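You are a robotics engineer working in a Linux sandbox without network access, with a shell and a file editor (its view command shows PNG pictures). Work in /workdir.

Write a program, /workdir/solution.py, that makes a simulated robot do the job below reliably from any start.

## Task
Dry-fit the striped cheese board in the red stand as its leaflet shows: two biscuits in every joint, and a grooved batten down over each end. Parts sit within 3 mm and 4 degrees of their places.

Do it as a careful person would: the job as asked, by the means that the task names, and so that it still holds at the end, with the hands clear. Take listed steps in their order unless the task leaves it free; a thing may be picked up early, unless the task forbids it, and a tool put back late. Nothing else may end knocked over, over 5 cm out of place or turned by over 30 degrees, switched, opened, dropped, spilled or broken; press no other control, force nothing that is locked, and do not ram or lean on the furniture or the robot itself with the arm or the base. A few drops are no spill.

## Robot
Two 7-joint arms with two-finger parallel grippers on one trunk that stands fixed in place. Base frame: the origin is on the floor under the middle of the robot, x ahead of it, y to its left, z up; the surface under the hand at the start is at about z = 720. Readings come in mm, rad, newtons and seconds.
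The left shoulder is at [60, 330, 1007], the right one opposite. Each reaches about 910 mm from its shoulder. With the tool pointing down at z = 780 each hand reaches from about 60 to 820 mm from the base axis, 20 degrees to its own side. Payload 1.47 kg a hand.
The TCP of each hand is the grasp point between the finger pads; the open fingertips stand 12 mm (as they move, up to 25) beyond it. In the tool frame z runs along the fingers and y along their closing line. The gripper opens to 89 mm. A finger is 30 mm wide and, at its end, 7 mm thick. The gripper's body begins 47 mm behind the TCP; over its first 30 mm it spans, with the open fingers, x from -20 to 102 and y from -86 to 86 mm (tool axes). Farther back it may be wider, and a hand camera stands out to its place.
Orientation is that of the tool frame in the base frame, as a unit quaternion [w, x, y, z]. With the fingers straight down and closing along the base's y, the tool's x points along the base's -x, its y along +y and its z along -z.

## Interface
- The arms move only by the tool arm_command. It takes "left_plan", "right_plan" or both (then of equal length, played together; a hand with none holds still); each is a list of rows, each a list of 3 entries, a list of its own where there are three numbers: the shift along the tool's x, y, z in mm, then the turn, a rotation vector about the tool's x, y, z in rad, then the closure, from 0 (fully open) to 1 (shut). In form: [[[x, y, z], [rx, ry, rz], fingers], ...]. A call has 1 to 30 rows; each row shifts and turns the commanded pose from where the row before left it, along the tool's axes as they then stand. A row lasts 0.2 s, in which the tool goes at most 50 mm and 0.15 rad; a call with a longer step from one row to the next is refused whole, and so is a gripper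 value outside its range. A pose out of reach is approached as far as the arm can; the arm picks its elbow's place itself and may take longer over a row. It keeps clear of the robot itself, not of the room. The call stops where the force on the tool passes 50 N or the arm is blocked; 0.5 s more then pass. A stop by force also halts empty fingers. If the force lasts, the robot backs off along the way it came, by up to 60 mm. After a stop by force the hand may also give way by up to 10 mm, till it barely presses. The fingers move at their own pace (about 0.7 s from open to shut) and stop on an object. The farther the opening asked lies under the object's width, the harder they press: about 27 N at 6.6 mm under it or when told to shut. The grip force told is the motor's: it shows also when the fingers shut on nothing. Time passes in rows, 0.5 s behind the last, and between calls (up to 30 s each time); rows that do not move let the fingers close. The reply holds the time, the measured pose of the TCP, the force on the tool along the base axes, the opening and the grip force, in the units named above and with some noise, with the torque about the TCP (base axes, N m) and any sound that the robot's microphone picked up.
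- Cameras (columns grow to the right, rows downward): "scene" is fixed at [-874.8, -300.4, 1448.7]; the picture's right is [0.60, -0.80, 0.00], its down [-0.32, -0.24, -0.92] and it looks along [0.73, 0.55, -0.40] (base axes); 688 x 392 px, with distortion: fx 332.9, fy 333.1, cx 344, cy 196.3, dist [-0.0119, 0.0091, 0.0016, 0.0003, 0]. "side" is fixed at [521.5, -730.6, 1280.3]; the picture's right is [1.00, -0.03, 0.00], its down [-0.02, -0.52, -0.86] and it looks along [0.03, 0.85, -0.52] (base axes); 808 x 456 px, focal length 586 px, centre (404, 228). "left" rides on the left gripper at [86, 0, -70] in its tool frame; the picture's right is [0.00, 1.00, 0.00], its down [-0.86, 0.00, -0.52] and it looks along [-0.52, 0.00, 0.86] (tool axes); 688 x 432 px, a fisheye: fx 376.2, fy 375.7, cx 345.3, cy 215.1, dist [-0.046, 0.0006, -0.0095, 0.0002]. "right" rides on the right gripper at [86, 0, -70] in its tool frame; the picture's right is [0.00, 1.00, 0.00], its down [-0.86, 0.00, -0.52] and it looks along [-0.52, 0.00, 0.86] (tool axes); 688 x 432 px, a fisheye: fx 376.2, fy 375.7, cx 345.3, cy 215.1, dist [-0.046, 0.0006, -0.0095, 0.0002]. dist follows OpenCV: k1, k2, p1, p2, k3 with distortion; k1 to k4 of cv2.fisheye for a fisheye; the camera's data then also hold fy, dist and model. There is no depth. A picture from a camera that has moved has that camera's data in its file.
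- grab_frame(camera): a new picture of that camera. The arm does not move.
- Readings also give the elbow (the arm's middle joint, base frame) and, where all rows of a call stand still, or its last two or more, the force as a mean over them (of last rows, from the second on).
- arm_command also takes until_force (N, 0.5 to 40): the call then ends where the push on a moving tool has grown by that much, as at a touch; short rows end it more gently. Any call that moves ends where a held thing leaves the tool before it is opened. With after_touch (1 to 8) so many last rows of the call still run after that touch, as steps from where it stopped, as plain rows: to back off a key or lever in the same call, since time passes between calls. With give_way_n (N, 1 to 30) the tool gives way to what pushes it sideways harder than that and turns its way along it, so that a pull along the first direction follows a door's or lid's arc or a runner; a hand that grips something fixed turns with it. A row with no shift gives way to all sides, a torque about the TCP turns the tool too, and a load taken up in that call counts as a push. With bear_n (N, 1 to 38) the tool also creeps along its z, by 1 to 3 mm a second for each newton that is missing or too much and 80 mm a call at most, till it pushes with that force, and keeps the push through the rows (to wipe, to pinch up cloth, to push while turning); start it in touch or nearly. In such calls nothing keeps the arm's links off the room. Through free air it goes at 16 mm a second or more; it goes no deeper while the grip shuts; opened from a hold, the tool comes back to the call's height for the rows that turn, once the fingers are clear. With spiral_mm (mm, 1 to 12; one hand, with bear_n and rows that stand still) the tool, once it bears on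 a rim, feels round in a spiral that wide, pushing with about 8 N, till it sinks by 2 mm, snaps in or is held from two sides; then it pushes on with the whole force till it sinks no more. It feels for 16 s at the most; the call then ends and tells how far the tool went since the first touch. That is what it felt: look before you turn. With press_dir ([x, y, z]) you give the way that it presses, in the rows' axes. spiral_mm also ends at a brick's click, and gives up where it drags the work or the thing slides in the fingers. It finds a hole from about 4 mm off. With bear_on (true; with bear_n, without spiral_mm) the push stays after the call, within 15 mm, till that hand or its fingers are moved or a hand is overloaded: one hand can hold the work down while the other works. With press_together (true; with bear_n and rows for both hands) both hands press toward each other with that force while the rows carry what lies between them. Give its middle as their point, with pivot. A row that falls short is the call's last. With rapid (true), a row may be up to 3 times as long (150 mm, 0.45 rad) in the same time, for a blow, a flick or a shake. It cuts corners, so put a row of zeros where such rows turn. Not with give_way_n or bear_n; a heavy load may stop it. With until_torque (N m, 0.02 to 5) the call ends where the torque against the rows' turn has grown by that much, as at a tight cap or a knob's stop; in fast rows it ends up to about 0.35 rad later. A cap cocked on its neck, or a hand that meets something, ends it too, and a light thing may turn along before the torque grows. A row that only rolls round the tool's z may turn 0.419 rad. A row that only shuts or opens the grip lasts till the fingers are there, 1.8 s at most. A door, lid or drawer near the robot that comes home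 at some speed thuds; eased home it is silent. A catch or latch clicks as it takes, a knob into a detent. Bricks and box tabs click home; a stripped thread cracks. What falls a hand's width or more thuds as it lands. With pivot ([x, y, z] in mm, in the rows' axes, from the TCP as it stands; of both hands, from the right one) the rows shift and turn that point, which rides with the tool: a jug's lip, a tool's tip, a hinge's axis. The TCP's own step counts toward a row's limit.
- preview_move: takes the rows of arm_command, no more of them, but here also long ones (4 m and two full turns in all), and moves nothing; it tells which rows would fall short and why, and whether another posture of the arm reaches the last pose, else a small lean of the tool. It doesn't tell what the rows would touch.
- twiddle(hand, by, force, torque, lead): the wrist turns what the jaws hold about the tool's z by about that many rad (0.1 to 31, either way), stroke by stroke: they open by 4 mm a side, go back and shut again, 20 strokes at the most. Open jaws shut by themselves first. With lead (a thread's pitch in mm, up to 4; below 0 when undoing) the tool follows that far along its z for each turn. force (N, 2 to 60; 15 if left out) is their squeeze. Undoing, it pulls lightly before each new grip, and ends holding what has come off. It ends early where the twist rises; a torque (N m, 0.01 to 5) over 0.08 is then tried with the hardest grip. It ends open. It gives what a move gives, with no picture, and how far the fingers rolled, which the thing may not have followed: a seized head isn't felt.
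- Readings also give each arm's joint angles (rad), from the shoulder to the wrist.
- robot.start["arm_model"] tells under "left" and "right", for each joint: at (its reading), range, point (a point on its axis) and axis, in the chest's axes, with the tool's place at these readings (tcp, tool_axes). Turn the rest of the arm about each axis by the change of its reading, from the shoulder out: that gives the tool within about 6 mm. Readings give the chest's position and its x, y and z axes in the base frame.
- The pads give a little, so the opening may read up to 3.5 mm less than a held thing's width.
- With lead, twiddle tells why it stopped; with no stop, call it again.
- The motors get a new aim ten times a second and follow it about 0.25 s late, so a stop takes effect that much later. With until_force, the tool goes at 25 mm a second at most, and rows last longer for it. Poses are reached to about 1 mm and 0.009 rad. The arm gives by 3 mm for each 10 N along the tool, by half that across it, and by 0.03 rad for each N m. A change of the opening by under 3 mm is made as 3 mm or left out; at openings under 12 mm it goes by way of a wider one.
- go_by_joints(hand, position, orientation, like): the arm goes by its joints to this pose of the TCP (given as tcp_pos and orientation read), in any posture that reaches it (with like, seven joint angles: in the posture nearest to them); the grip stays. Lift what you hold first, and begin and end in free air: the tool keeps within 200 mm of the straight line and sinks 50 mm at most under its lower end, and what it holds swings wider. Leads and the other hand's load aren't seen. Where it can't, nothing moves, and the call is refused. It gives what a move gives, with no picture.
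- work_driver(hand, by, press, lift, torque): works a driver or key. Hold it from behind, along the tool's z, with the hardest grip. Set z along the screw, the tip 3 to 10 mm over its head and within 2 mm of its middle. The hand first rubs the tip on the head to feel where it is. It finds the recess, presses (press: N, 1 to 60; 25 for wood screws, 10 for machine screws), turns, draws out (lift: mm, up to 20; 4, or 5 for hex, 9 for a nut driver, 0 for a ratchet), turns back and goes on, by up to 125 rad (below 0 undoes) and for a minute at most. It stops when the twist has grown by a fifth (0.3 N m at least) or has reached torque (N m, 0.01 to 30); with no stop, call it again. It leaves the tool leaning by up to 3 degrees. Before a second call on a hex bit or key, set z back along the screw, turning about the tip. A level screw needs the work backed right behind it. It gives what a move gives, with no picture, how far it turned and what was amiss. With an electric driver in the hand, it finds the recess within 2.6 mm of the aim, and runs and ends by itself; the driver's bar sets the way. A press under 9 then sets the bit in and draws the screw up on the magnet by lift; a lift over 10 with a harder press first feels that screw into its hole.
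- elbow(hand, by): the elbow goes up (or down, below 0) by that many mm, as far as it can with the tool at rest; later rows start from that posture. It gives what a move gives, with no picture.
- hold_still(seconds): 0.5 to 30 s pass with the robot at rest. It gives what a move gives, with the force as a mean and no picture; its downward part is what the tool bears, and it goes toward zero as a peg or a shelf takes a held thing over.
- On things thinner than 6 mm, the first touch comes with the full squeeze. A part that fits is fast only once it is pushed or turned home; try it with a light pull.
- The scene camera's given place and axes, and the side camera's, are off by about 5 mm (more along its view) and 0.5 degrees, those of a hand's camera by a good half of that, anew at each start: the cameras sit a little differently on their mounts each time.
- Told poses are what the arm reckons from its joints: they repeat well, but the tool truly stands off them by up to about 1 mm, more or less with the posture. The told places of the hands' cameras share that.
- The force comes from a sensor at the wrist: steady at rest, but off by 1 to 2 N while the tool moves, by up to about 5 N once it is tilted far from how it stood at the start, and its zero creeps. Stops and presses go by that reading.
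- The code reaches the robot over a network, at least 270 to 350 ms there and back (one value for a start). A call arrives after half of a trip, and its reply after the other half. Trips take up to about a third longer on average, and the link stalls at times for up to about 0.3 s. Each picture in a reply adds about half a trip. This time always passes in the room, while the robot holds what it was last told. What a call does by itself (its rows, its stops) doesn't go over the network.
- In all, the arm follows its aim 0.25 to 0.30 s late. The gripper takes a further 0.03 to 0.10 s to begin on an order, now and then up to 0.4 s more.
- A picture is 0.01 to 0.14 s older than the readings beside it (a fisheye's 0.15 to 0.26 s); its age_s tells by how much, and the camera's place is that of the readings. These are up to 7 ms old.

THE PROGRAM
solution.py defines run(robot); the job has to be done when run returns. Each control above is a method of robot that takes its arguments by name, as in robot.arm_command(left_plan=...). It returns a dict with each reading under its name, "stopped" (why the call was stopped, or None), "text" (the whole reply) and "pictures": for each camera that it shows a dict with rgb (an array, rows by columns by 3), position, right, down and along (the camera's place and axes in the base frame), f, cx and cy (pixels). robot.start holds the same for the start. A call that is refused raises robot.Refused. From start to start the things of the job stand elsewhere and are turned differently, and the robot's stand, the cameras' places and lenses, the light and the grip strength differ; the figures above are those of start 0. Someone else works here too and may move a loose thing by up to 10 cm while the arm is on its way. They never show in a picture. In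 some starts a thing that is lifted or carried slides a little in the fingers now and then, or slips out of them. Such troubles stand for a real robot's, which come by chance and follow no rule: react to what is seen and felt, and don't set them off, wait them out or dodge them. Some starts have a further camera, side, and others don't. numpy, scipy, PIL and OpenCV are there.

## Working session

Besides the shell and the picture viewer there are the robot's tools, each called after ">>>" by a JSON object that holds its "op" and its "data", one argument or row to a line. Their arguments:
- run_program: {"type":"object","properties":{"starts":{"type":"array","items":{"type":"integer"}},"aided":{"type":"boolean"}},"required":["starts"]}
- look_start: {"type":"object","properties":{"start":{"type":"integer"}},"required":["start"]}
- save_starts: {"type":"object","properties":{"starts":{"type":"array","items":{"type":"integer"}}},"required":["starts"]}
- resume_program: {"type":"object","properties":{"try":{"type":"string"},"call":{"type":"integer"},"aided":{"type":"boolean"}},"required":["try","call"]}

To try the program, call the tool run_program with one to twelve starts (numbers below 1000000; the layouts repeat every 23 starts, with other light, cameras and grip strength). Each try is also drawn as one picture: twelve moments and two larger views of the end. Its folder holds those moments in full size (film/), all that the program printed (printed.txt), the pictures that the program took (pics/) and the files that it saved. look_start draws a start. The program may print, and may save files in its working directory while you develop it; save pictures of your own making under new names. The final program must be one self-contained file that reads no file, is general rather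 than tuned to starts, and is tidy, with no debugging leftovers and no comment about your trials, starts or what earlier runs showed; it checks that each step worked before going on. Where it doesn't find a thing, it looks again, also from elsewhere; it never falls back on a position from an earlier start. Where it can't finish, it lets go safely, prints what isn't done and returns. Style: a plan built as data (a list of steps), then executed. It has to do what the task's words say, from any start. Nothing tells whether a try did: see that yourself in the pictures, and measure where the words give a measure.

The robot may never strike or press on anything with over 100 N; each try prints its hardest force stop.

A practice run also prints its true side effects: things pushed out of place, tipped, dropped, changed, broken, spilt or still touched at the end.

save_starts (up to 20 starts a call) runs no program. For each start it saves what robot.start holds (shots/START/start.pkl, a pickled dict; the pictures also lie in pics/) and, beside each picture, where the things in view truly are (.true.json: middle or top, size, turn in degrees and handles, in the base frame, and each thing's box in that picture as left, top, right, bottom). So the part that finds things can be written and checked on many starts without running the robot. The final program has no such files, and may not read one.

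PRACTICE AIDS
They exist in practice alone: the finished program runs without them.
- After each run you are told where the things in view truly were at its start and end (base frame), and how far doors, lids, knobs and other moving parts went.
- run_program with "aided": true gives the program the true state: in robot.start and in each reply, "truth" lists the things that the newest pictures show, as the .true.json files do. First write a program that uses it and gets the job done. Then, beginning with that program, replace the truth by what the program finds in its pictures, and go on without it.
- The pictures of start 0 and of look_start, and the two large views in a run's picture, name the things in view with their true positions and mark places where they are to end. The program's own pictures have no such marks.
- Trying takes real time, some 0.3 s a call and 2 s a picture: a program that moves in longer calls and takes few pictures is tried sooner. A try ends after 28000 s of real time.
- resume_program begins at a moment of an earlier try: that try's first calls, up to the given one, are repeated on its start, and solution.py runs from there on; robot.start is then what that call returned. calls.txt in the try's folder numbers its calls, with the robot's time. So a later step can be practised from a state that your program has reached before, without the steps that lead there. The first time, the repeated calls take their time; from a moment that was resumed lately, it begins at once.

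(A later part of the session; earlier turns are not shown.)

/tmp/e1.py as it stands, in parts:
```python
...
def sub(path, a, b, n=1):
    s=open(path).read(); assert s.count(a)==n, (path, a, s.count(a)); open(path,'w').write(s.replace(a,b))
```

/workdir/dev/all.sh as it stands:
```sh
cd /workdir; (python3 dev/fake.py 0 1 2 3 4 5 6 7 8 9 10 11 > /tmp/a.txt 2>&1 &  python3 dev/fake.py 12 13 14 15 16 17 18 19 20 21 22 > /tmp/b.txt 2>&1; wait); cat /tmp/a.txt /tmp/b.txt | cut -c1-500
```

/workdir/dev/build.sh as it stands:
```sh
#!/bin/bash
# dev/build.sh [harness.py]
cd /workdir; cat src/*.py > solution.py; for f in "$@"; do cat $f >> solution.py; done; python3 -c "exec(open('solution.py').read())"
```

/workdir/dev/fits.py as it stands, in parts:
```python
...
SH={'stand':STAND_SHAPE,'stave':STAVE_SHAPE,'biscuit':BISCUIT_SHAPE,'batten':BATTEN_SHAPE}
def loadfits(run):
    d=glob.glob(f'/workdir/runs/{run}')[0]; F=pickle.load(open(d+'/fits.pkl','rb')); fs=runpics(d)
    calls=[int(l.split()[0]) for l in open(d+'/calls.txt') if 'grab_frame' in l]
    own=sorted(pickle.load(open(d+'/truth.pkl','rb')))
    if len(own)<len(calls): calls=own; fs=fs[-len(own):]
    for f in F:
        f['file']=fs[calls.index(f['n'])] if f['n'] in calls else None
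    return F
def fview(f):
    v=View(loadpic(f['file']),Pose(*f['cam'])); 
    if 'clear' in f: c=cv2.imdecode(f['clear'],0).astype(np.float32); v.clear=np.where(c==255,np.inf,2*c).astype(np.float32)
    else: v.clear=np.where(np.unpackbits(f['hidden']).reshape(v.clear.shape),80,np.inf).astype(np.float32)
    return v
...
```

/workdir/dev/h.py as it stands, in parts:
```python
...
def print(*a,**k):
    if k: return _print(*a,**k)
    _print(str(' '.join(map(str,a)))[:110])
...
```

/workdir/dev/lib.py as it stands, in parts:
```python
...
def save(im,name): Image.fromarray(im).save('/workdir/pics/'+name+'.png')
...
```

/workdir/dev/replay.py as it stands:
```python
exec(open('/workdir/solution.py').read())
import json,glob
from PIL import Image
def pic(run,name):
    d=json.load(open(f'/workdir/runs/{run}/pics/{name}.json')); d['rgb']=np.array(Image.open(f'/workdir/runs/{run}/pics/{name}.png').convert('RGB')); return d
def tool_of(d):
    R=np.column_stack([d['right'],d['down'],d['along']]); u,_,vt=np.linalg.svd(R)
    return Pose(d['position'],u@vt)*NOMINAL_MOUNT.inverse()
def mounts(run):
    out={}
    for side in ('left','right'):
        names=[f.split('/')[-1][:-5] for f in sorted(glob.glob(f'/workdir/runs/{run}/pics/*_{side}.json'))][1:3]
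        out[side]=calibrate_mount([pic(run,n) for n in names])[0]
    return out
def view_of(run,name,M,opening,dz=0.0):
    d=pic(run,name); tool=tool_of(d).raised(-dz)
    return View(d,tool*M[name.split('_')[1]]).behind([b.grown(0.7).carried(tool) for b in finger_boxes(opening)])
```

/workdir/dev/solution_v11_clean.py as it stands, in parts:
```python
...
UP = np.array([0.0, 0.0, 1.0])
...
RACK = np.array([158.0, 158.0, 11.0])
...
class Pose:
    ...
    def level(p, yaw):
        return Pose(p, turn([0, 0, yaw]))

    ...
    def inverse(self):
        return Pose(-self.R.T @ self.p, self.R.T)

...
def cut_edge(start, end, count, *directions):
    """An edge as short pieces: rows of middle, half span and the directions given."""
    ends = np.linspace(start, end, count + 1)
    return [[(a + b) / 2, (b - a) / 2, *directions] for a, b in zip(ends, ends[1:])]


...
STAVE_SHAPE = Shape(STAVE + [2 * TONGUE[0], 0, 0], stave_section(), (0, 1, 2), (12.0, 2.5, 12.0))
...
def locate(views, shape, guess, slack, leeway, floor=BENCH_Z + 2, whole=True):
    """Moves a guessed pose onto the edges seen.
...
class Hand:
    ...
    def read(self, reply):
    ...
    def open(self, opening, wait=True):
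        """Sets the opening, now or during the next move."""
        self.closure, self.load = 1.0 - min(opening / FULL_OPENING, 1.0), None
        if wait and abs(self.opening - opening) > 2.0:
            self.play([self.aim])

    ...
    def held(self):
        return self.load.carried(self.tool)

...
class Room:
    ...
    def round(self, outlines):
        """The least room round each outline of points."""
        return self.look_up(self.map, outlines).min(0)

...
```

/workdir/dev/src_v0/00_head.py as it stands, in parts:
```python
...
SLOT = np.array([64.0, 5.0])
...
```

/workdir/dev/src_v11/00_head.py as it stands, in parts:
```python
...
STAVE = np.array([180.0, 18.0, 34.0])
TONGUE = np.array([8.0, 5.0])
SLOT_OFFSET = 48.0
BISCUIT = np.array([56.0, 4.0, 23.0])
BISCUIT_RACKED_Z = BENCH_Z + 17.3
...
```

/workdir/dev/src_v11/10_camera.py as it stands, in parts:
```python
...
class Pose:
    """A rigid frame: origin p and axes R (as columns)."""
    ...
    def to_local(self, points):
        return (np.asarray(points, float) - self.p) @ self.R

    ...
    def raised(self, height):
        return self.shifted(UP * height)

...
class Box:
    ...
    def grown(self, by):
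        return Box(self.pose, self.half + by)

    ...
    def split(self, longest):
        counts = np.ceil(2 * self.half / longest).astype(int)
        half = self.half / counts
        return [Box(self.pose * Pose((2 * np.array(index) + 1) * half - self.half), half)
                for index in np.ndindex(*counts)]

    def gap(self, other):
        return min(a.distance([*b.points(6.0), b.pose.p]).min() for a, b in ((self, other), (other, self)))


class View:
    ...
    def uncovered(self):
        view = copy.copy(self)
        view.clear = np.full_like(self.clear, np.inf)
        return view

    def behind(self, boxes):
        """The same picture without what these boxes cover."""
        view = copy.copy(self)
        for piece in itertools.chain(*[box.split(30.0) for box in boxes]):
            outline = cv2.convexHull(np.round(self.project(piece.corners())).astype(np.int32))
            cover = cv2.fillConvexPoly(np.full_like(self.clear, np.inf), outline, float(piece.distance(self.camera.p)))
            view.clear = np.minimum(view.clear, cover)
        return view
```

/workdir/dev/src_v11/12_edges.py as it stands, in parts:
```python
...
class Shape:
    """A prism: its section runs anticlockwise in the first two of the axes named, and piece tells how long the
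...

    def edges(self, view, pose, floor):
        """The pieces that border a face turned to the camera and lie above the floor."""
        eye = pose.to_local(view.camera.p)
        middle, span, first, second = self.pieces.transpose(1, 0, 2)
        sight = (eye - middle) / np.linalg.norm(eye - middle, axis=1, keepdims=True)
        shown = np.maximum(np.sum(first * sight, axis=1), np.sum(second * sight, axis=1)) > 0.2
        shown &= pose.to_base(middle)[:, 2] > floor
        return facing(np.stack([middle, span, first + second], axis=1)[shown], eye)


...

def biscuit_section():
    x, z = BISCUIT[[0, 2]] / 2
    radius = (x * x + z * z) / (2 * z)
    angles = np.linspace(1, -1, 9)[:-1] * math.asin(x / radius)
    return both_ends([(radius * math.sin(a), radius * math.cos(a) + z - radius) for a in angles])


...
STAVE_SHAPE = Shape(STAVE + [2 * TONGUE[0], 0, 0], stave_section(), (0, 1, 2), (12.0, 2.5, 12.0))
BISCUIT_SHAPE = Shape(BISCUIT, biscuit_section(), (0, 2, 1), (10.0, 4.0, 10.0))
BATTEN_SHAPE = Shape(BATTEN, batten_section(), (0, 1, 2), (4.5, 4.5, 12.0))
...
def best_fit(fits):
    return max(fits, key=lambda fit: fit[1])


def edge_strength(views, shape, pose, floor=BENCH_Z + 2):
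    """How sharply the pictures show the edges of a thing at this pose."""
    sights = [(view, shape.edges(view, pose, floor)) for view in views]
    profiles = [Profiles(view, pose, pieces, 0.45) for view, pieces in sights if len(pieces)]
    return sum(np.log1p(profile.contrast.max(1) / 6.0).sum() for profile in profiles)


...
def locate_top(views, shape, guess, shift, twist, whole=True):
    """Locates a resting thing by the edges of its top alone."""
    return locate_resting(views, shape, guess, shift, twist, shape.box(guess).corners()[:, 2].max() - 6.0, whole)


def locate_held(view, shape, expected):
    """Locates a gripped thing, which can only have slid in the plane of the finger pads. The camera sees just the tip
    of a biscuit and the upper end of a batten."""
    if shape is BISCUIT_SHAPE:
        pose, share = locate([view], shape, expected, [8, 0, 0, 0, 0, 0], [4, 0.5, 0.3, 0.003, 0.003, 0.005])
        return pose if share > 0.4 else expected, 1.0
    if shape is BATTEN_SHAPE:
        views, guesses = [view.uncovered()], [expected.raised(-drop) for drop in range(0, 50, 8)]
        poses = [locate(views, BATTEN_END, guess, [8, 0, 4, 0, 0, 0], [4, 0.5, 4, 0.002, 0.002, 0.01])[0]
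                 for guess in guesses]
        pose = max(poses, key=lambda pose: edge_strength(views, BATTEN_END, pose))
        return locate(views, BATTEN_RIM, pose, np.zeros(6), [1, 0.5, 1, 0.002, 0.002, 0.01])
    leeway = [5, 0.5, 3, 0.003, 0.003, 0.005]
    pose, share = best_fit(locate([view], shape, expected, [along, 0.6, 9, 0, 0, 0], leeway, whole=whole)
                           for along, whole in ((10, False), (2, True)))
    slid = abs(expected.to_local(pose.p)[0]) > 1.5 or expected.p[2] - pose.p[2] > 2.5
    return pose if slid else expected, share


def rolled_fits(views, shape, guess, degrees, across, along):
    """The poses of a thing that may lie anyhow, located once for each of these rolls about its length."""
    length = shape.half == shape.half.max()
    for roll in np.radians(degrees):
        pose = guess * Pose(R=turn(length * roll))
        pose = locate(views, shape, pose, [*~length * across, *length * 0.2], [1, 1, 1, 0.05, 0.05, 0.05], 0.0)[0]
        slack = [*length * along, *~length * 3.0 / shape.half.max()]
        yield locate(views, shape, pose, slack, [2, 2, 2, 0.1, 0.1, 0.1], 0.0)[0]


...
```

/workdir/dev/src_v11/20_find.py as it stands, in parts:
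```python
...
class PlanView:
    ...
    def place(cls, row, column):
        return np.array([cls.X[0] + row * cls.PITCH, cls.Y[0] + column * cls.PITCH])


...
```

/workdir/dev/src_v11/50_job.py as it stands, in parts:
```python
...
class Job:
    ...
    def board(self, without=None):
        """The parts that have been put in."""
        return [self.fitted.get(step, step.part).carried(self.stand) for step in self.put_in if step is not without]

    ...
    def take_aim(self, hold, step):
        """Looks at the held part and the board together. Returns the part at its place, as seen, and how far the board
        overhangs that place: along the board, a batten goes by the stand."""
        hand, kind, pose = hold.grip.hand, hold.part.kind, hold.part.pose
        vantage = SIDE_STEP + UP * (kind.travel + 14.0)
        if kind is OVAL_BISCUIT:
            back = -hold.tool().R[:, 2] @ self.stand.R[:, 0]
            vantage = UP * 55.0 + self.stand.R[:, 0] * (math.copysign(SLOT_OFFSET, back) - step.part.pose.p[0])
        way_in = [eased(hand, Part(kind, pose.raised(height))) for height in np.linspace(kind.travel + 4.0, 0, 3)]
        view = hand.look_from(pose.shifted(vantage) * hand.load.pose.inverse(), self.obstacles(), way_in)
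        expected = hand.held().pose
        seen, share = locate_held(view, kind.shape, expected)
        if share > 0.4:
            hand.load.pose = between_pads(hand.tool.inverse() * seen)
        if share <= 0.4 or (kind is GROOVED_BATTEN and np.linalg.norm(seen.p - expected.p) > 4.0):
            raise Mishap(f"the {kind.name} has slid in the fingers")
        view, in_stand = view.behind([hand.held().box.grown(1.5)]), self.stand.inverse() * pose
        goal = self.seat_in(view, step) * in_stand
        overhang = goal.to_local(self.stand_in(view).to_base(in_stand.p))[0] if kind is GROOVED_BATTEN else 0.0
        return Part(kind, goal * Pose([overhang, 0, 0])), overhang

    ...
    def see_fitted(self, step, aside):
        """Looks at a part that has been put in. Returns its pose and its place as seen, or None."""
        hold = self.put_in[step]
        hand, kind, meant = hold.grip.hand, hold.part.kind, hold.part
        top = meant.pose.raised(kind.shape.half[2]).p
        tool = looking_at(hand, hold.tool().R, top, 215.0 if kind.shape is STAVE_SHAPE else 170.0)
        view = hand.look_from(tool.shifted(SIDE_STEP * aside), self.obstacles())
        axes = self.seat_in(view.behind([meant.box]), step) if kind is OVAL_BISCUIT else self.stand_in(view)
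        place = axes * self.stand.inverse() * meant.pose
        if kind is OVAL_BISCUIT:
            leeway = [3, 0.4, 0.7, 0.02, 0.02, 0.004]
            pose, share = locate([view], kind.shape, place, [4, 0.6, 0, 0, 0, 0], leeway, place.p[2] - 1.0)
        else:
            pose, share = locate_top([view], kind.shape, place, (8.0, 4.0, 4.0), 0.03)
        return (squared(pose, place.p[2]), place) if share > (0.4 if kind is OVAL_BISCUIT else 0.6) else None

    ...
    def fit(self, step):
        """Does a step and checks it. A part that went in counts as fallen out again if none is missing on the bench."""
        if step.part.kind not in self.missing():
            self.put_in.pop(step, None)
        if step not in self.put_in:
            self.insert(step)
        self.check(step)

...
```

```bash
cd /workdir; python3 - <<'E'
exec(open('/tmp/e1.py').read())
sub('src/10_camera.py','''    def gap(self, other):''','''    def walls(self):
        """Its four upright sides."""
        ways = *np.eye(3)[:2], *-np.eye(3)[:2]
        return [Box(self.pose * Pose(way * self.half), self.half * (way == 0)) for way in ways]

    def gap(self, other):''')
sub('src/10_camera.py','''            view.clear = np.minimum(view.clear, cover)
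        return view
''','''            view.clear = np.minimum(view.clear, cover)
        return view

    def apart_from(self, boxes):
        """The same picture without these boxes, nor what lies in front of them."""
        view = copy.copy(self)
        view.clear = np.where(np.isinf(self.uncovered().behind(boxes).clear), self.clear, np.float32(0))
        return view
''')
sub('src/12_edges.py','''def locate_held(view, shape, expected):''','''def locate_in_stand(view, shape, place):
    """Locates a stave or batten that may be well off its place along the board."""
    fits = [locate_top([view], shape, place * Pose([along, 0, 0]), (8.0, 4.0, 4.0), 0.03) for along in (0, -14, 14)]
    return max(fits, key=lambda fit: edge_strength([view], shape, fit[0], place.p[2] + shape.half[2] - 6.0))


def locate_held(view, shape, expected):''')
sub('src/50_job.py','''            pose, share = locate_top([view], kind.shape, place, (8.0, 4.0, 4.0), 0.03)
''','''            pose, share = locate_in_stand(view, kind.shape, place)
''')
sub('src/50_job.py','''        expected = hand.held().pose
        seen, share = locate_held(view, kind.shape, expected)
''','''        expected, rim = hand.held().pose, [wall.grown(4.0) for wall in self.rack.walls()]  # it looks like a stave's end
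        seen, share = locate_held(view.apart_from(rim), kind.shape, expected)
''')
E
dev/build.sh; cat dev/env.py | head -5 | cut -c1-200; grep -n "def rack" -A12 src/20_find.py
cat > /tmp/r8.py <<'E'
exec(open('/workdir/dev/fits.py').read().split("if __name__")[0])
import sys
runs=[d.split('/')[-2] for d in sorted(glob.glob('/workdir/runs/03[0-6]_*/fits.pkl'))]
N=0; S=[]
for r in runs[int(sys.argv[1])::2]:
    try: F=loadfits(r)
    except Exception as e: continue
    st=next((f for f in F if f['shape']=='stand' and f['q']>.8),None)
    if st is None: continue
    x0,y0=np.round(st['pose'][0][:2]/25)*25
    rack=Box(Pose([x0-110,y0-240,725.5]),RACK/2); rim=[w.grown(4.) for w in rack.walls()]
    for i,f in enumerate(F):
        if f['file'] is None: continue
        s=np.array(f['slack'],float)
        if (f['shape']=='stave' and np.allclose(s,[10,.6,9,0,0,0])) or (f['shape']=='biscuit' and np.allclose(s,[8,0,0,0,0,0])):
            g=Pose(*f['guess']); v=fview(f); N+=1; sh=SH[f['shape']]
            a,qa=locate_held(v,sh,g); b,qb=locate_held(v.apart_from(rim),sh,g); S.append(qb)
            if np.linalg.norm(a.p-b.p)>0.7 or qb<0.6 or abs(g.to_local(b.p)[0])>3: print(r,f['n'],f['shape'],g.to_local(a.p).round(1),round(qa,2),'->',g.to_local(b.p).round(1),round(qb,2))
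print(N,np.percentile(S,[0,1,5,25]).round(2))
E
export OMP_NUM_THREADS=1; (python3 /tmp/r8.py 0 > /tmp/o0 & python3 /tmp/r8.py 1 > /tmp/o1; wait); cat /tmp/o0 /tmp/o1 | tail -50
```

```text
import sys,glob,pickle,json,os,time; sys.path.insert(0,'/workdir/dev')
from lib import *
np.set_printoptions(precision=2,suppress=True,linewidth=170)
exec(compile(''.join(open(f).read() for f in sorted(glob.glob('/workdir/src/*.py'))),'sol','exec'))
def q2R(q): return Rotation.from_quat([q[1],q[2],q[3],q[0]]).as_matrix()
178:    def rack(self):
179-        """The blue biscuit rack, as a box."""
180-        blue = (material_map(self.plans, "blue", BENCH_Z + RACK[2]) > 0.4).astype(np.uint8)
181-        blue = cv2.morphologyEx(blue, cv2.MORPH_CLOSE, np.ones((11, 11), np.uint8))
182-        blue = cv2.morphologyEx(blue, cv2.MORPH_OPEN, np.ones((25, 25), np.uint8))
183-        contours, _ = cv2.findContours(blue, cv2.RETR_EXTERNAL, cv2.CHAIN_APPROX_SIMPLE)
184-        contours = [c for c in contours if 0.5 < cv2.contourArea(c) * PlanView.PITCH ** 2 / RACK[:2].prod() < 1.5]
185-        if not contours:
186-            return None
187-        (column, row), _, degrees = cv2.minAreaRect(max(contours, key=cv2.contourArea))
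188-        return Box(Pose.level([*PlanView.place(row, column), BENCH_Z + RACK[2] / 2], -math.radians(degrees)), RACK / 2)
189-
190-    def staves(self, wanted, taken):
036_start84 314 stave [ 0.3 -0.1 -6.4] 0.67 -> [ 0.5 -0.1 -6.2] 0.5
036_start86 81 stave [0. 0. 0.] 1.0 -> [2.9 0.1 1. ] 1.0
036_start86 185 stave [0. 0. 0.] 0.67 -> [0. 0. 0.] 0.5
036_start90 94 stave [0. 0. 0.] 0.67 -> [-3.8 -0.1  0.4] 1.0
379 [0.5 0.5 0.5 1. ]
030_start27 74 stave [0. 0. 0.] 0.67 -> [4.3 0.1 0.5] 1.0
030_start35 77 stave [0. 0. 0.] 0.67 -> [-5.2 -0.  -0.1] 1.0
030_start35 181 stave [0. 0. 0.] 0.67 -> [0. 0. 0.] 0.5
030_start44 93 stave [0. 0. 0.] 0.67 -> [-4.4 -0.1  0. ] 1.0
030_start44 195 stave [0. 0. 0.] 0.67 -> [0. 0. 0.] 0.5
030_start47 85 stave [0. 0. 0.] 0.67 -> [-1.8 -0.1  0.7] 1.0
030_start50 231 stave [0. 0. 0.] 0.67 -> [0. 0. 0.] 0.5
031_start52 93 stave [0. 0. 0.] 0.67 -> [-4.  -0.1  0.4] 1.0
031_start52 202 stave [0. 0. 0.] 1.0 -> [0. 0. 0.] 0.5
031_start54 365 stave [0. 0. 0.] 0.67 -> [0. 0. 0.] 0.5
031_start56 94 stave [0. 0. 0.] 0.67 -> [4.8 0.1 0.7] 1.0
031_start58 79 stave [0. 0. 0.] 0.67 -> [-4.6 -0.1  1.9] 1.0
031_start58 132 stave [0. 0. 0.] 0.83 -> [-1.8 -0.   0.1] 1.0
031_start58 183 stave [0. 0. 0.] 0.67 -> [0. 0. 0.] 0.5
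031_start62 82 stave [0. 0. 0.] 0.67 -> [2.7 0.1 0.9] 0.5
031_start62 147 stave [0. 0. 0.] 0.67 -> [0. 0. 0.] 0.5
031_start62 292 stave [0. 0. 0.] 0.67 -> [0. 0. 0.] 0.5
032_start57 449 stave [ 4.   0.1 -6.4] 1.0 -> [ 4.   0.1 -6.4] 1.0
032_start64 42 biscuit [-4.1  0.1  0.3] 1.0 -> [-4.1  0.1  0.3] 1.0
032_start64 104 stave [0. 0. 0.] 1.0 -> [-7.4 -0.1  0.2] 1.0
032_start66 80 stave [-0.1 -0.1 -3.6] 0.67 -> [-5.1 -0.1 -2.5] 1.0
032_start66 221 stave [0. 0. 0.] 0.67 -> [0. 0. 0.] 0.5
032_start68 111 stave [0. 0. 0.] 0.67 -> [ 4.8  0.1 -0.5] 1.0
032_start68 308 stave [0. 0. 0.] 1.0 -> [0. 0. 0.] 0.5
032_start70 85 stave [0. 0. 0.] 0.67 -> [-3.  -0.1  1. ] 1.0
035_start74 77 stave [ 0.  -0.1 -6.1] 0.67 -> [ 0.9 -0.1 -4.4] 1.0
035_start76 77 stave [0. 0. 0.] 1.0 -> [3.9 0.1 0.5] 1.0
035_start78 163 stave [0. 0. 0.] 0.67 -> [0. 0. 0.] 0.5
035_start78 265 stave [0. 0. 0.] 0.67 -> [0. 0. 0.] 0.5
035_start89 144 stave [0. 0. 0.] 0.83 -> [-4.8 -0.1  1.1] 1.0
035_start89 200 stave [0. 0. 0.] 0.67 -> [0. 0. 0.] 0.5
035_start95 97 biscuit [4.8 0.1 0. ] 1.0 -> [4.8 0.1 0. ] 1.0
035_start95 158 stave [0. 0. 0.] 1.0 -> [8.3 0.2 0.1] 0.5
036_start81 77 stave [0. 0. 0.] 0.67 -> [-4.6  0.1  0.8] 1.0
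036_start81 182 stave [0. 0. 0.] 0.67 -> [0. 0. 0.] 0.5
036_start83 101 stave [0. 0. 0.] 0.67 -> [-2.6 -0.   1.1] 1.0
036_start83 264 stave [0. 0. 0.] 0.83 -> [0. 0. 0.] 0.5
036_start85 82 stave [0. 0. 0.] 0.67 -> [3.1 0.1 1.1] 0.5
036_start87 76 stave [0. 0. 0.] 0.67 -> [-4.8 -0.1  1.1] 1.0
036_start87 129 stave [0. 0. 0.] 0.67 -> [0. 0. 0.] 0.5
036_start87 182 stave [0. 0. 0.] 0.67 -> [0. 0. 0.] 0.5
036_start91 31 stave [-7.4  0.  -6.6] 0.89 -> [-1.   0.1 -7.8] 1.0
036_start91 341 stave [1.5 0.1 0.5] 0.83 -> [0. 0. 0.] 1.0
036_start94 75 stave [0. 0. 0.] 0.67 -> [-3.1 -0.1  1. ] 1.0
380 [0.5 0.5 0.5 1. ]
```

```bash
cd /workdir; cp dev/src_v11/10_camera.py src/10_camera.py; python3 - <<'E'
exec(open('/tmp/e1.py').read())
sub('src/50_job.py','''        expected, rim = hand.held().pose, [wall.grown(4.0) for wall in self.rack.walls()]  # it looks like a stave's end
        seen, share = locate_held(view.apart_from(rim), kind.shape, expected)
''','''        expected = hand.held().pose
        seen, share = locate_held(view, kind.shape, expected)
''')
E
cat > /tmp/r9.py <<'E'
exec(open('/workdir/dev/fits.py').read().split("if __name__")[0])
import sys
runs=[d.split('/')[-2] for d in sorted(glob.glob('/workdir/runs/03[0-6]_*/fits.pkl'))]
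SL=copy.copy(STAVE_SHAPE)
SL.pieces=np.array([p for x in (-80,-16,16,80) for p in cut_edge((x,-2,17),(x,2,17),2,(1,0,0),UP)],float)
out=[]
for r in runs[int(sys.argv[1])::2]:
    try: F=loadfits(r)
    except Exception as e: continue
    for i,f in enumerate(F):
        if f['file'] is None or not (f['shape']=='stave' and np.allclose(np.array(f['slack'],float),[10,.6,9,0,0,0])): continue
        g=Pose(*f['guess']); v=fview(f); c=[]
        if g.R[2,2]<0: SL.pieces[:,0,2]=-17; SL.pieces[:,3]=-UP
        else: SL.pieces[:,0,2]=17; SL.pieces[:,3]=UP
        for al,dz,zs,whole in ((10,0,9,False),(2,0,9,True),(1,0,1.5,True),(1,-6,1.5,True)):
            q,s=locate([v],STAVE_SHAPE,g.raised(dz),[al,.6,zs,0,0,0],[5,.5,3,.003,.003,.005],whole=whole)
            c.append((g.to_local(q.p),s,edge_strength([v],STAVE_SHAPE,q),edge_strength([v],SL,q)))
        nxt=next((h for h in F[i+2:] if h['shape']=='stave' and np.allclose(np.array(h['slack'],float),[8,4,0,0,0,.03])),None)
        out.append(dict(run=r,n=f['n'],c=c,check=nxt and (nxt['n']-f['n'],(nxt['pose'][0]-nxt['guess'][0])@g.R[:,0])))
pickle.dump(out,open(f'/tmp/dh{sys.argv[1]}.pkl','wb'))
E
export OMP_NUM_THREADS=1; (python3 /tmp/r9.py 0 & python3 /tmp/r9.py 1; wait)
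cat > /tmp/r10.py <<'E'
import pickle,numpy as np
D=pickle.load(open('/tmp/dh0.pkl','rb'))+pickle.load(open('/tmp/dh1.pkl','rb'))
for d in D:
    c=d['c']; old=max(c[:2],key=lambda x:x[1]); new=max(c,key=lambda x:x[2]); sl=max(c,key=lambda x:x[2]+x[3])
    if max(abs(x[0][0]) for x in (old,new,sl))>2.2 or max(np.linalg.norm(old[0]-x[0]) for x in (new,sl))>2: print(d['run'][:3],d['run'][9:],d['n'],*[f"{x[0][0]:.1f} z{x[0][2]:.1f} q{x[1]:.1f} e{x[2]:.1f}+{x[3]:.1f} |" for x in c],d['check'] and '%d %.1f'%d['check'])
print(len(D))
E
python3 /tmp/r10.py | tail -25
```

```text
035 88 31 2.3 z-0.8 q1.0 e51.9+7.9 | 2.3 z-0.8 q1.0 e51.9+7.9 | 2.3 z-0.8 q1.0 e51.9+7.9 | -2.3 z-0.7 q0.2 e33.9+3.2 | 8 -2.8
035 88 287 2.9 z-2.3 q1.0 e53.5+2.5 | 2.9 z-2.3 q1.0 e53.5+2.5 | 2.9 z-2.3 q1.0 e53.5+2.5 | -7.2 z-0.6 q0.3 e31.0+1.4 | 6 -2.7
036 111 28 -6.8 z-1.0 q1.0 e46.9+2.1 | -6.8 z-1.0 q1.0 e46.9+2.1 | -0.5 z-1.4 q0.9 e41.2+13.9 | 2.4 z-1.2 q0.3 e30.3+3.3 | 8 7.5
032 57 449 4.0 z-6.4 q1.0 e36.9+0.9 | 4.0 z-6.4 q1.0 e36.9+0.9 | 4.0 z-6.4 q1.0 e36.9+0.9 | 4.0 z-6.4 q1.0 e36.9+0.9 | 7 -2.4
036 91 31 -7.4 z-6.6 q0.9 e46.0+2.7 | -7.4 z-6.6 q0.9 e46.0+2.7 | -7.4 z-6.6 q0.9 e46.0+2.7 | -2.7 z-9.8 q1.0 e44.3+12.2 | 6 4.8
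293
```

```bash
cd /workdir; python3 - <<'E'
exec(open('/tmp/e1.py').read())
sub('src/00_head.py','SLOT_OFFSET = 48.0\n','SLOT = np.array([64.0, 4.0])\nSLOT_OFFSET = 48.0\n')
sub('src/12_edges.py','''    def edges(self, view, pose, floor):''','''    def marked(self, pieces):
        """The shape with further edge pieces."""
        shape = copy.copy(self)
        shape.pieces = np.concatenate([self.pieces, pieces])
        return shape

    def edges(self, view, pose, floor):''')
sub('src/12_edges.py','''def biscuit_section():''','''def slot_ends():
    """The edge pieces at the ends of a stave's slots, above and below."""
    pieces, across = [], np.array([0, SLOT[1] / 2, 0])
    for slot, end, face in itertools.product((-1, 1), (-1, 1), (UP, -UP)):
        middle = face * STAVE[2] / 2 + [slot * SLOT_OFFSET + end * SLOT[0] / 2, 0, 0]
        pieces += cut_edge(middle - across, middle + across, 2, face, face)
    return pieces


def biscuit_section():''')
sub('src/12_edges.py','''BISCUIT_SHAPE = Shape(''','''SLOTTED_STAVE = STAVE_SHAPE.marked(slot_ends())
BISCUIT_SHAPE = Shape(''')
sub('src/12_edges.py','''    pose, share = best_fit(locate([view], shape, expected, [along, 0.6, 9, 0, 0, 0], leeway, whole=whole)
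                           for along, whole in ((10, False), (2, True)))
    slid = abs(expected.to_local(pose.p)[0]) > 1.5 or expected.p[2] - pose.p[2] > 2.5
    return pose if slid else expected, share
''','''    fits = [locate([view], shape, expected.raised(-drop), [along, 0.6, up, 0, 0, 0], leeway, whole=along < 10)
            for drop, along, up in ((0, 10, 9), (0, 2, 9), (0, 1, 1.5), (6, 1, 1.5))]
    # An edge in the background may pass for the stave's end, but not for the ends of its slots.
    pose = max((pose for pose, _ in fits), key=lambda pose: edge_strength([view], SLOTTED_STAVE, pose))
    slid = abs(expected.to_local(pose.p)[0]) > 1.5 or expected.p[2] - pose.p[2] > 2.5
    return pose if slid else expected, best_fit(fits)[1]
''')
E
dev/build.sh
cat > /tmp/r11.py <<'E'
exec(open('/workdir/dev/fits.py').read().split("if __name__")[0])
import sys
src=open('/workdir/dev/src_v11/12_edges.py').read(); a=src.index('def locate_held'); b=src.index('def rolled_fits')
exec(src[a:b].replace('def locate_held','def old_held'))
runs=[d.split('/')[-2] for d in sorted(glob.glob('/workdir/runs/03[0-6]_*/fits.pkl'))]
N=0; S=[]
for r in runs[int(sys.argv[1])::2]:
    try: F=loadfits(r)
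    except Exception as e: continue
    for i,f in enumerate(F):
        if f['file'] is None or not (f['shape']=='stave' and np.allclose(np.array(f['slack'],float),[10,.6,9,0,0,0])): continue
        g=Pose(*f['guess']); v=fview(f); N+=1
        a,qa=old_held(v,STAVE_SHAPE,g); b,qb=locate_held(v,STAVE_SHAPE,g); S.append(qb)
        nxt=next((h for h in F[i+2:] if h['shape']=='stave' and np.allclose(np.array(h['slack'],float),[8,4,0,0,0,.03])),None)
        if np.linalg.norm(a.p-b.p)>1.0 or qb<0.6: print(r,f['n'],g.to_local(a.p).round(1),round(qa,2),'->',g.to_local(b.p).round(1),round(qb,2),'check',nxt and round((nxt['pose'][0]-nxt['guess'][0])@g.R[:,0],1))
print(N,np.percentile(S,[0,1,5,25]).round(2))
E
export OMP_NUM_THREADS=1; (python3 /tmp/r11.py 0 > /tmp/o0 & python3 /tmp/r11.py 1 > /tmp/o1; wait); cat /tmp/o0 /tmp/o1 | tail -24
cat > /tmp/r12.py <<'E'
exec(open('/workdir/dev/replay.py').read())
run='037_start100'; M=mounts(run); place=Pose.level([724.4,-2,745],math.pi/2)
v=view_of(run,'034_left',M,18,0.2); t=tool_of(pic(run,'034_left')); exp=t*tool_of(pic(run,'027_left')).raised(-27).inverse()*Pose.level([669.9,264.9,737],math.radians(3))
q,s=locate_held(v,STAVE_SHAPE,exp); print('held',exp.to_local(q.p).round(1),s)
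for n in ['041_left','044_left','056_left','059_left','076_left']:
    q,s=locate_in_stand(view_of(run,n,M,30,0.2),STAVE_SHAPE,place); print(n,place.to_local(q.p).round(1),round(s,2))
E
python3 /tmp/r12.py
```

```text
031_start59 130 [0. 0. 0.] 0.5 -> [0. 0. 0.] 0.5 check -0.0
036_start111 28 [-6.8  0.1 -1. ] 1.0 -> [0. 0. 0.] 1.0 check 7.5
036_start111 300 [ 1.7 -0.1 -1.4] 0.94 -> [0. 0. 0.] 1.0 check -1.4
147 [0.5  0.67 0.67 0.67]
036_start91 31 [-7.4  0.  -6.6] 0.89 -> [-2.7  0.1 -9.8] 1.0 check 4.8
036_start91 341 [1.5 0.1 0.5] 0.83 -> [0. 0. 0.] 0.83 check -1.3
146 [0.67 0.67 0.67 0.67]
held [ 1.9  0.5 -2.9] 0.875
041_left [12.9  0.4  0.5] 0.97
044_left [12.3  0.5 -0.3] 1.0
056_left [17.6 -0.2  0.4] 0.94
059_left [-7.8 -0.2  0. ] 0.67
076_left [-6.9  0.3  1.4] 0.58
```

```bash
cd /workdir; python3 - <<'E'
exec(open('/tmp/e1.py').read())
sub('src/12_edges.py','''    return max(fits, key=lambda fit: edge_strength([view], shape, fit[0], place.p[2] + shape.half[2] - 6.0))
''','''    marks = SLOTTED_STAVE if shape is STAVE_SHAPE else shape
    return max(fits, key=lambda fit: edge_strength([view], marks, fit[0], place.p[2] + shape.half[2] - 6.0))
''')
E
dev/build.sh; python3 /tmp/r12.py
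cat > /tmp/r13.py <<'E'
exec(open('/workdir/dev/fits.py').read().split("if __name__")[0])
import sys
runs=[d.split('/')[-2] for d in sorted(glob.glob('/workdir/runs/03[0-6]_*/fits.pkl'))]
N=0
for r in runs[int(sys.argv[1])::2]:
    try: F=loadfits(r)
    except Exception as e: continue
    for f in F:
        if f['file'] and f['shape'] in('stave','batten') and np.allclose(np.array(f['slack'],float),[8,4,0,0,0,.03]):
            g=Pose(*f['guess']); q,s=locate_in_stand(fview(f),SH[f['shape']],g); N+=1; o=g.to_local(f['pose'][0])[0]
            if (abs(g.to_local(q.p)[0]-o)>1 and max(s,f['q'])>0.6) or (s>0.6)!=(f['q']>0.6): print(r,f['n'],f['shape'],round(o,1),round(f['q'],2),'->',g.to_local(q.p).round(1),round(s,2))
print(N)
E
export OMP_NUM_THREADS=1; (python3 /tmp/r13.py 0 > /tmp/o0 & python3 /tmp/r13.py 1 > /tmp/o1; wait); cat /tmp/o0 /tmp/o1 | tail -24
```

```text
held [ 1.9  0.5 -2.9] 0.875
041_left [12.9  0.4  0.5] 0.97
044_left [12.3  0.5 -0.3] 1.0
056_left [17.6 -0.2  0.4] 0.94
059_left [17.1 -0.4 -0.3] 1.0
076_left [19.1  0.2 -0.1] 0.97
303
031_start54 32 stave 7.5 0.58 -> [-13.9   0.2   1. ] 0.83
031_start54 34 stave 7.7 0.83 -> [-13.5   0.6  -0.1] 1.0
299
```

```bash
cd /workdir; python3 - <<'E'
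import json,glob,numpy as np
from PIL import Image, ImageDraw
fs=sorted(glob.glob('runs/037_start105/pics/*.png'))[-19:]
print([f.split('/')[-1][:-4] for f in fs])
E
tail -75 runs/037_start105/calls.txt | awk '{printf "%s:%s%s ", $1, $2, ($4=="grab_frame"?"G":($4=="arm_command"?"":$4))}'
```

```text
['294_right', '307_right', '309_right', '311_right', '313_right', '315_right', '326_left', '328_left', '334_left', '372_left', '374_left', '378_right', '381_right', '384_left', '386_left', '391_left', '404_left', '407_right', '410_left']
290:557.7G 291:560.2 292:561.8 293:563.5 294:570.3 295:571.6 296:573.0 297:574.7 298:577.0 299:578.5 300:580.1 301:581.8 302:584.0 303:585.5 304:587.2 305:589.5 306:590.9 307:592.7 308:594.3 309:596.6 310:598.1 311:599.8 312:601.4 313:603.6 314:605.1 315:606.8 316:608.5 317:610.7 318:614.7 319:616.4 320:620.8 321:626.6 322:628.0 323:629.4 324:631.0 325:634.4 326:634.7G 327:637.4 328:637.7G 329:640.7 330:642.2 331:644.3 332:644.6G 333:647.2 334:647.6G 335:654.0 336:657.6 337:657.9G 338:660.7 339:661.1G 340:665.0 341:666.2 342:667.7 343:671.5 344:671.9G 345:674.4 346:676.0 347:677.7 348:684.5 349:685.9 350:687.4 351:689.1 352:692.2 353:693.9 354:695.4 355:696.9 356:697.2G 357:701.4 358:705.4 359:705.7G 360:709.9 361:713.9 362:714.2G 363:718.4 364:719.5 
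```

```bash
cd /workdir; cat > /tmp/r14.py <<'E'
exec(open('/workdir/dev/replay.py').read())
run='037_start105'; M=mounts(run)
ims=[]
for n in ['326_left','328_left','334_left','384_left','386_left','391_left']:
    d=pic(run,n); t=tool_of(d); print(n,t.p.round(1),t.R[:,2].round(3),t.R[:,1].round(3))
    ims.append(cv2.resize(d['rgb'][:, 265:425],None,fx=1.6,fy=1.6,interpolation=cv2.INTER_CUBIC))
Image.fromarray(np.hstack(ims)).save('/workdir/pics/m.png')
E
python3 /tmp/r14.py; python3 /tmp/s1.py 2>/dev/null | tail -3; cat /tmp/s1.py | head -20
```

```text
326_left [592.8  61.7 947.9] [-0.337 -0.58  -0.742] [-0.864  0.504 -0.002]
328_left [578.7  36.7 926.5] [-0.339 -0.579 -0.742] [-0.862  0.506 -0.   ]
334_left [ 679.6  171.9 1060.6] [-0.001 -0.673 -0.74 ] [-1.     0.003 -0.001]
384_left [514.2   9.6 949.2] [ 0.661 -0.086 -0.746] [-0.135 -0.991 -0.005]
386_left [543.5   1.4 926.9] [ 0.665  0.003 -0.747] [-0.001 -1.    -0.005]
391_left [ 680.3  171.3 1062. ] [-0.007 -0.661 -0.75 ] [-1.     0.005  0.004]
036_start91 r ov-0.1 15 0 | l ov1.2 15 -1
036_start93 r ov0.7 16 -1 | l ov3.0 16 1
036_start94 r ov-0.2 16 0 0 | l ov3.4 16 0
import glob,re
for f in sorted(glob.glob('runs/02[6-9]_*/log.txt')+glob.glob('runs/03*_*/log.txt')):
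    cur=None; out=[]
    for l in open(f):
        if 'STEP' in l: cur=l.split('STEP')[1].strip()
        if cur and 'batten' in cur:
            if ' aim ' in l: out.append([cur[0]+' ov'+(l+'over?').split('over')[1].strip()])
            m=re.search(r'lower -> (\S+)',l)
            if m and out: out[-1].append(round(float(m.group(1))))
    print(f[5:-8],' | '.join(' '.join(map(str,o)) for o in out))
```

View /workdir/pics/m.png

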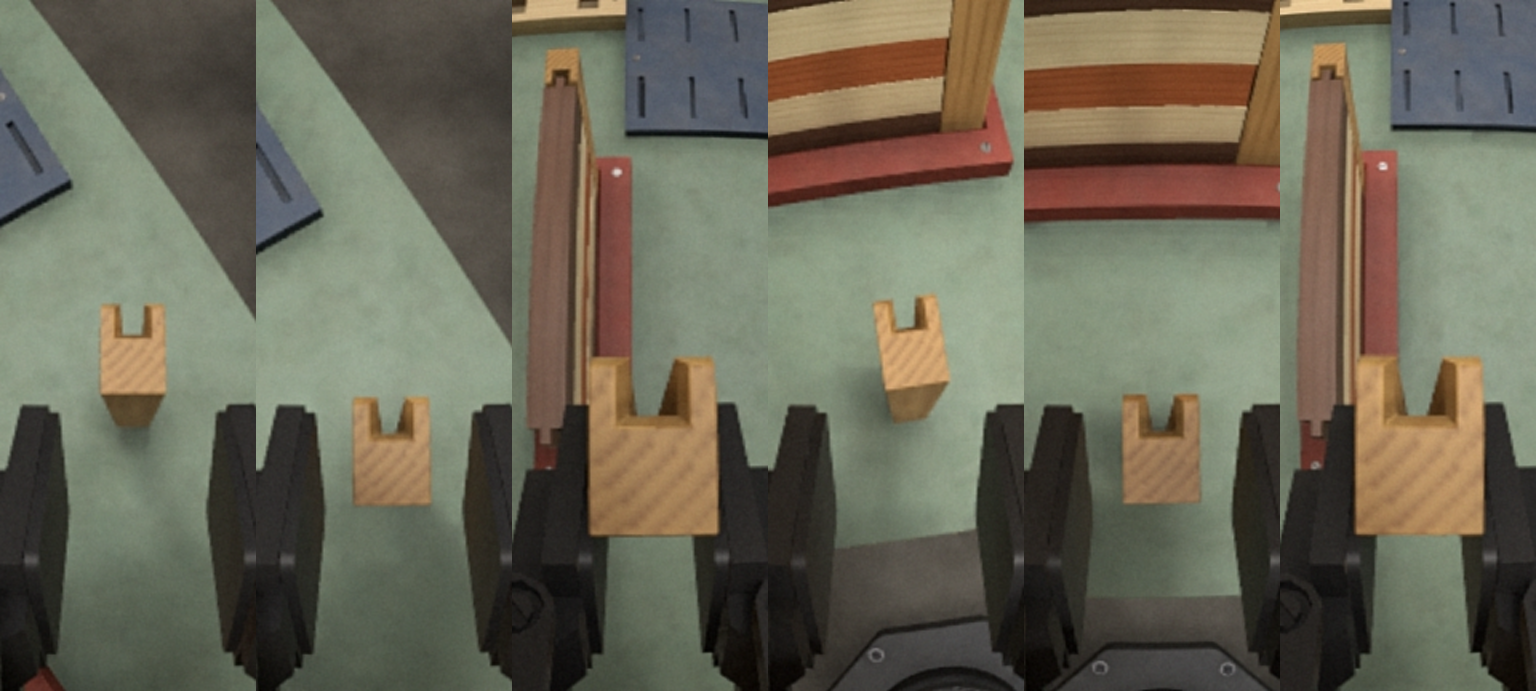

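```bash
cd /workdir; dev/build.sh; awk 'length>120' solution.py | wc -l; python3 -m pyflakes solution.py 2>/dev/null | head; bash dev/all.sh 2>&1 | grep -c "The board is dry-fitted"; dev/build.sh; cp -r src dev/src_v12; md5sum solution.py; tail -3 solution.py
```

```text
0
23
10a1ce800f78e35c3420c67ea1aa3e89  solution.py
            print("Not done: " + "; ".join(name for name, _ in plan[done:]))
            return
    print("The board is dry-fitted.")
```

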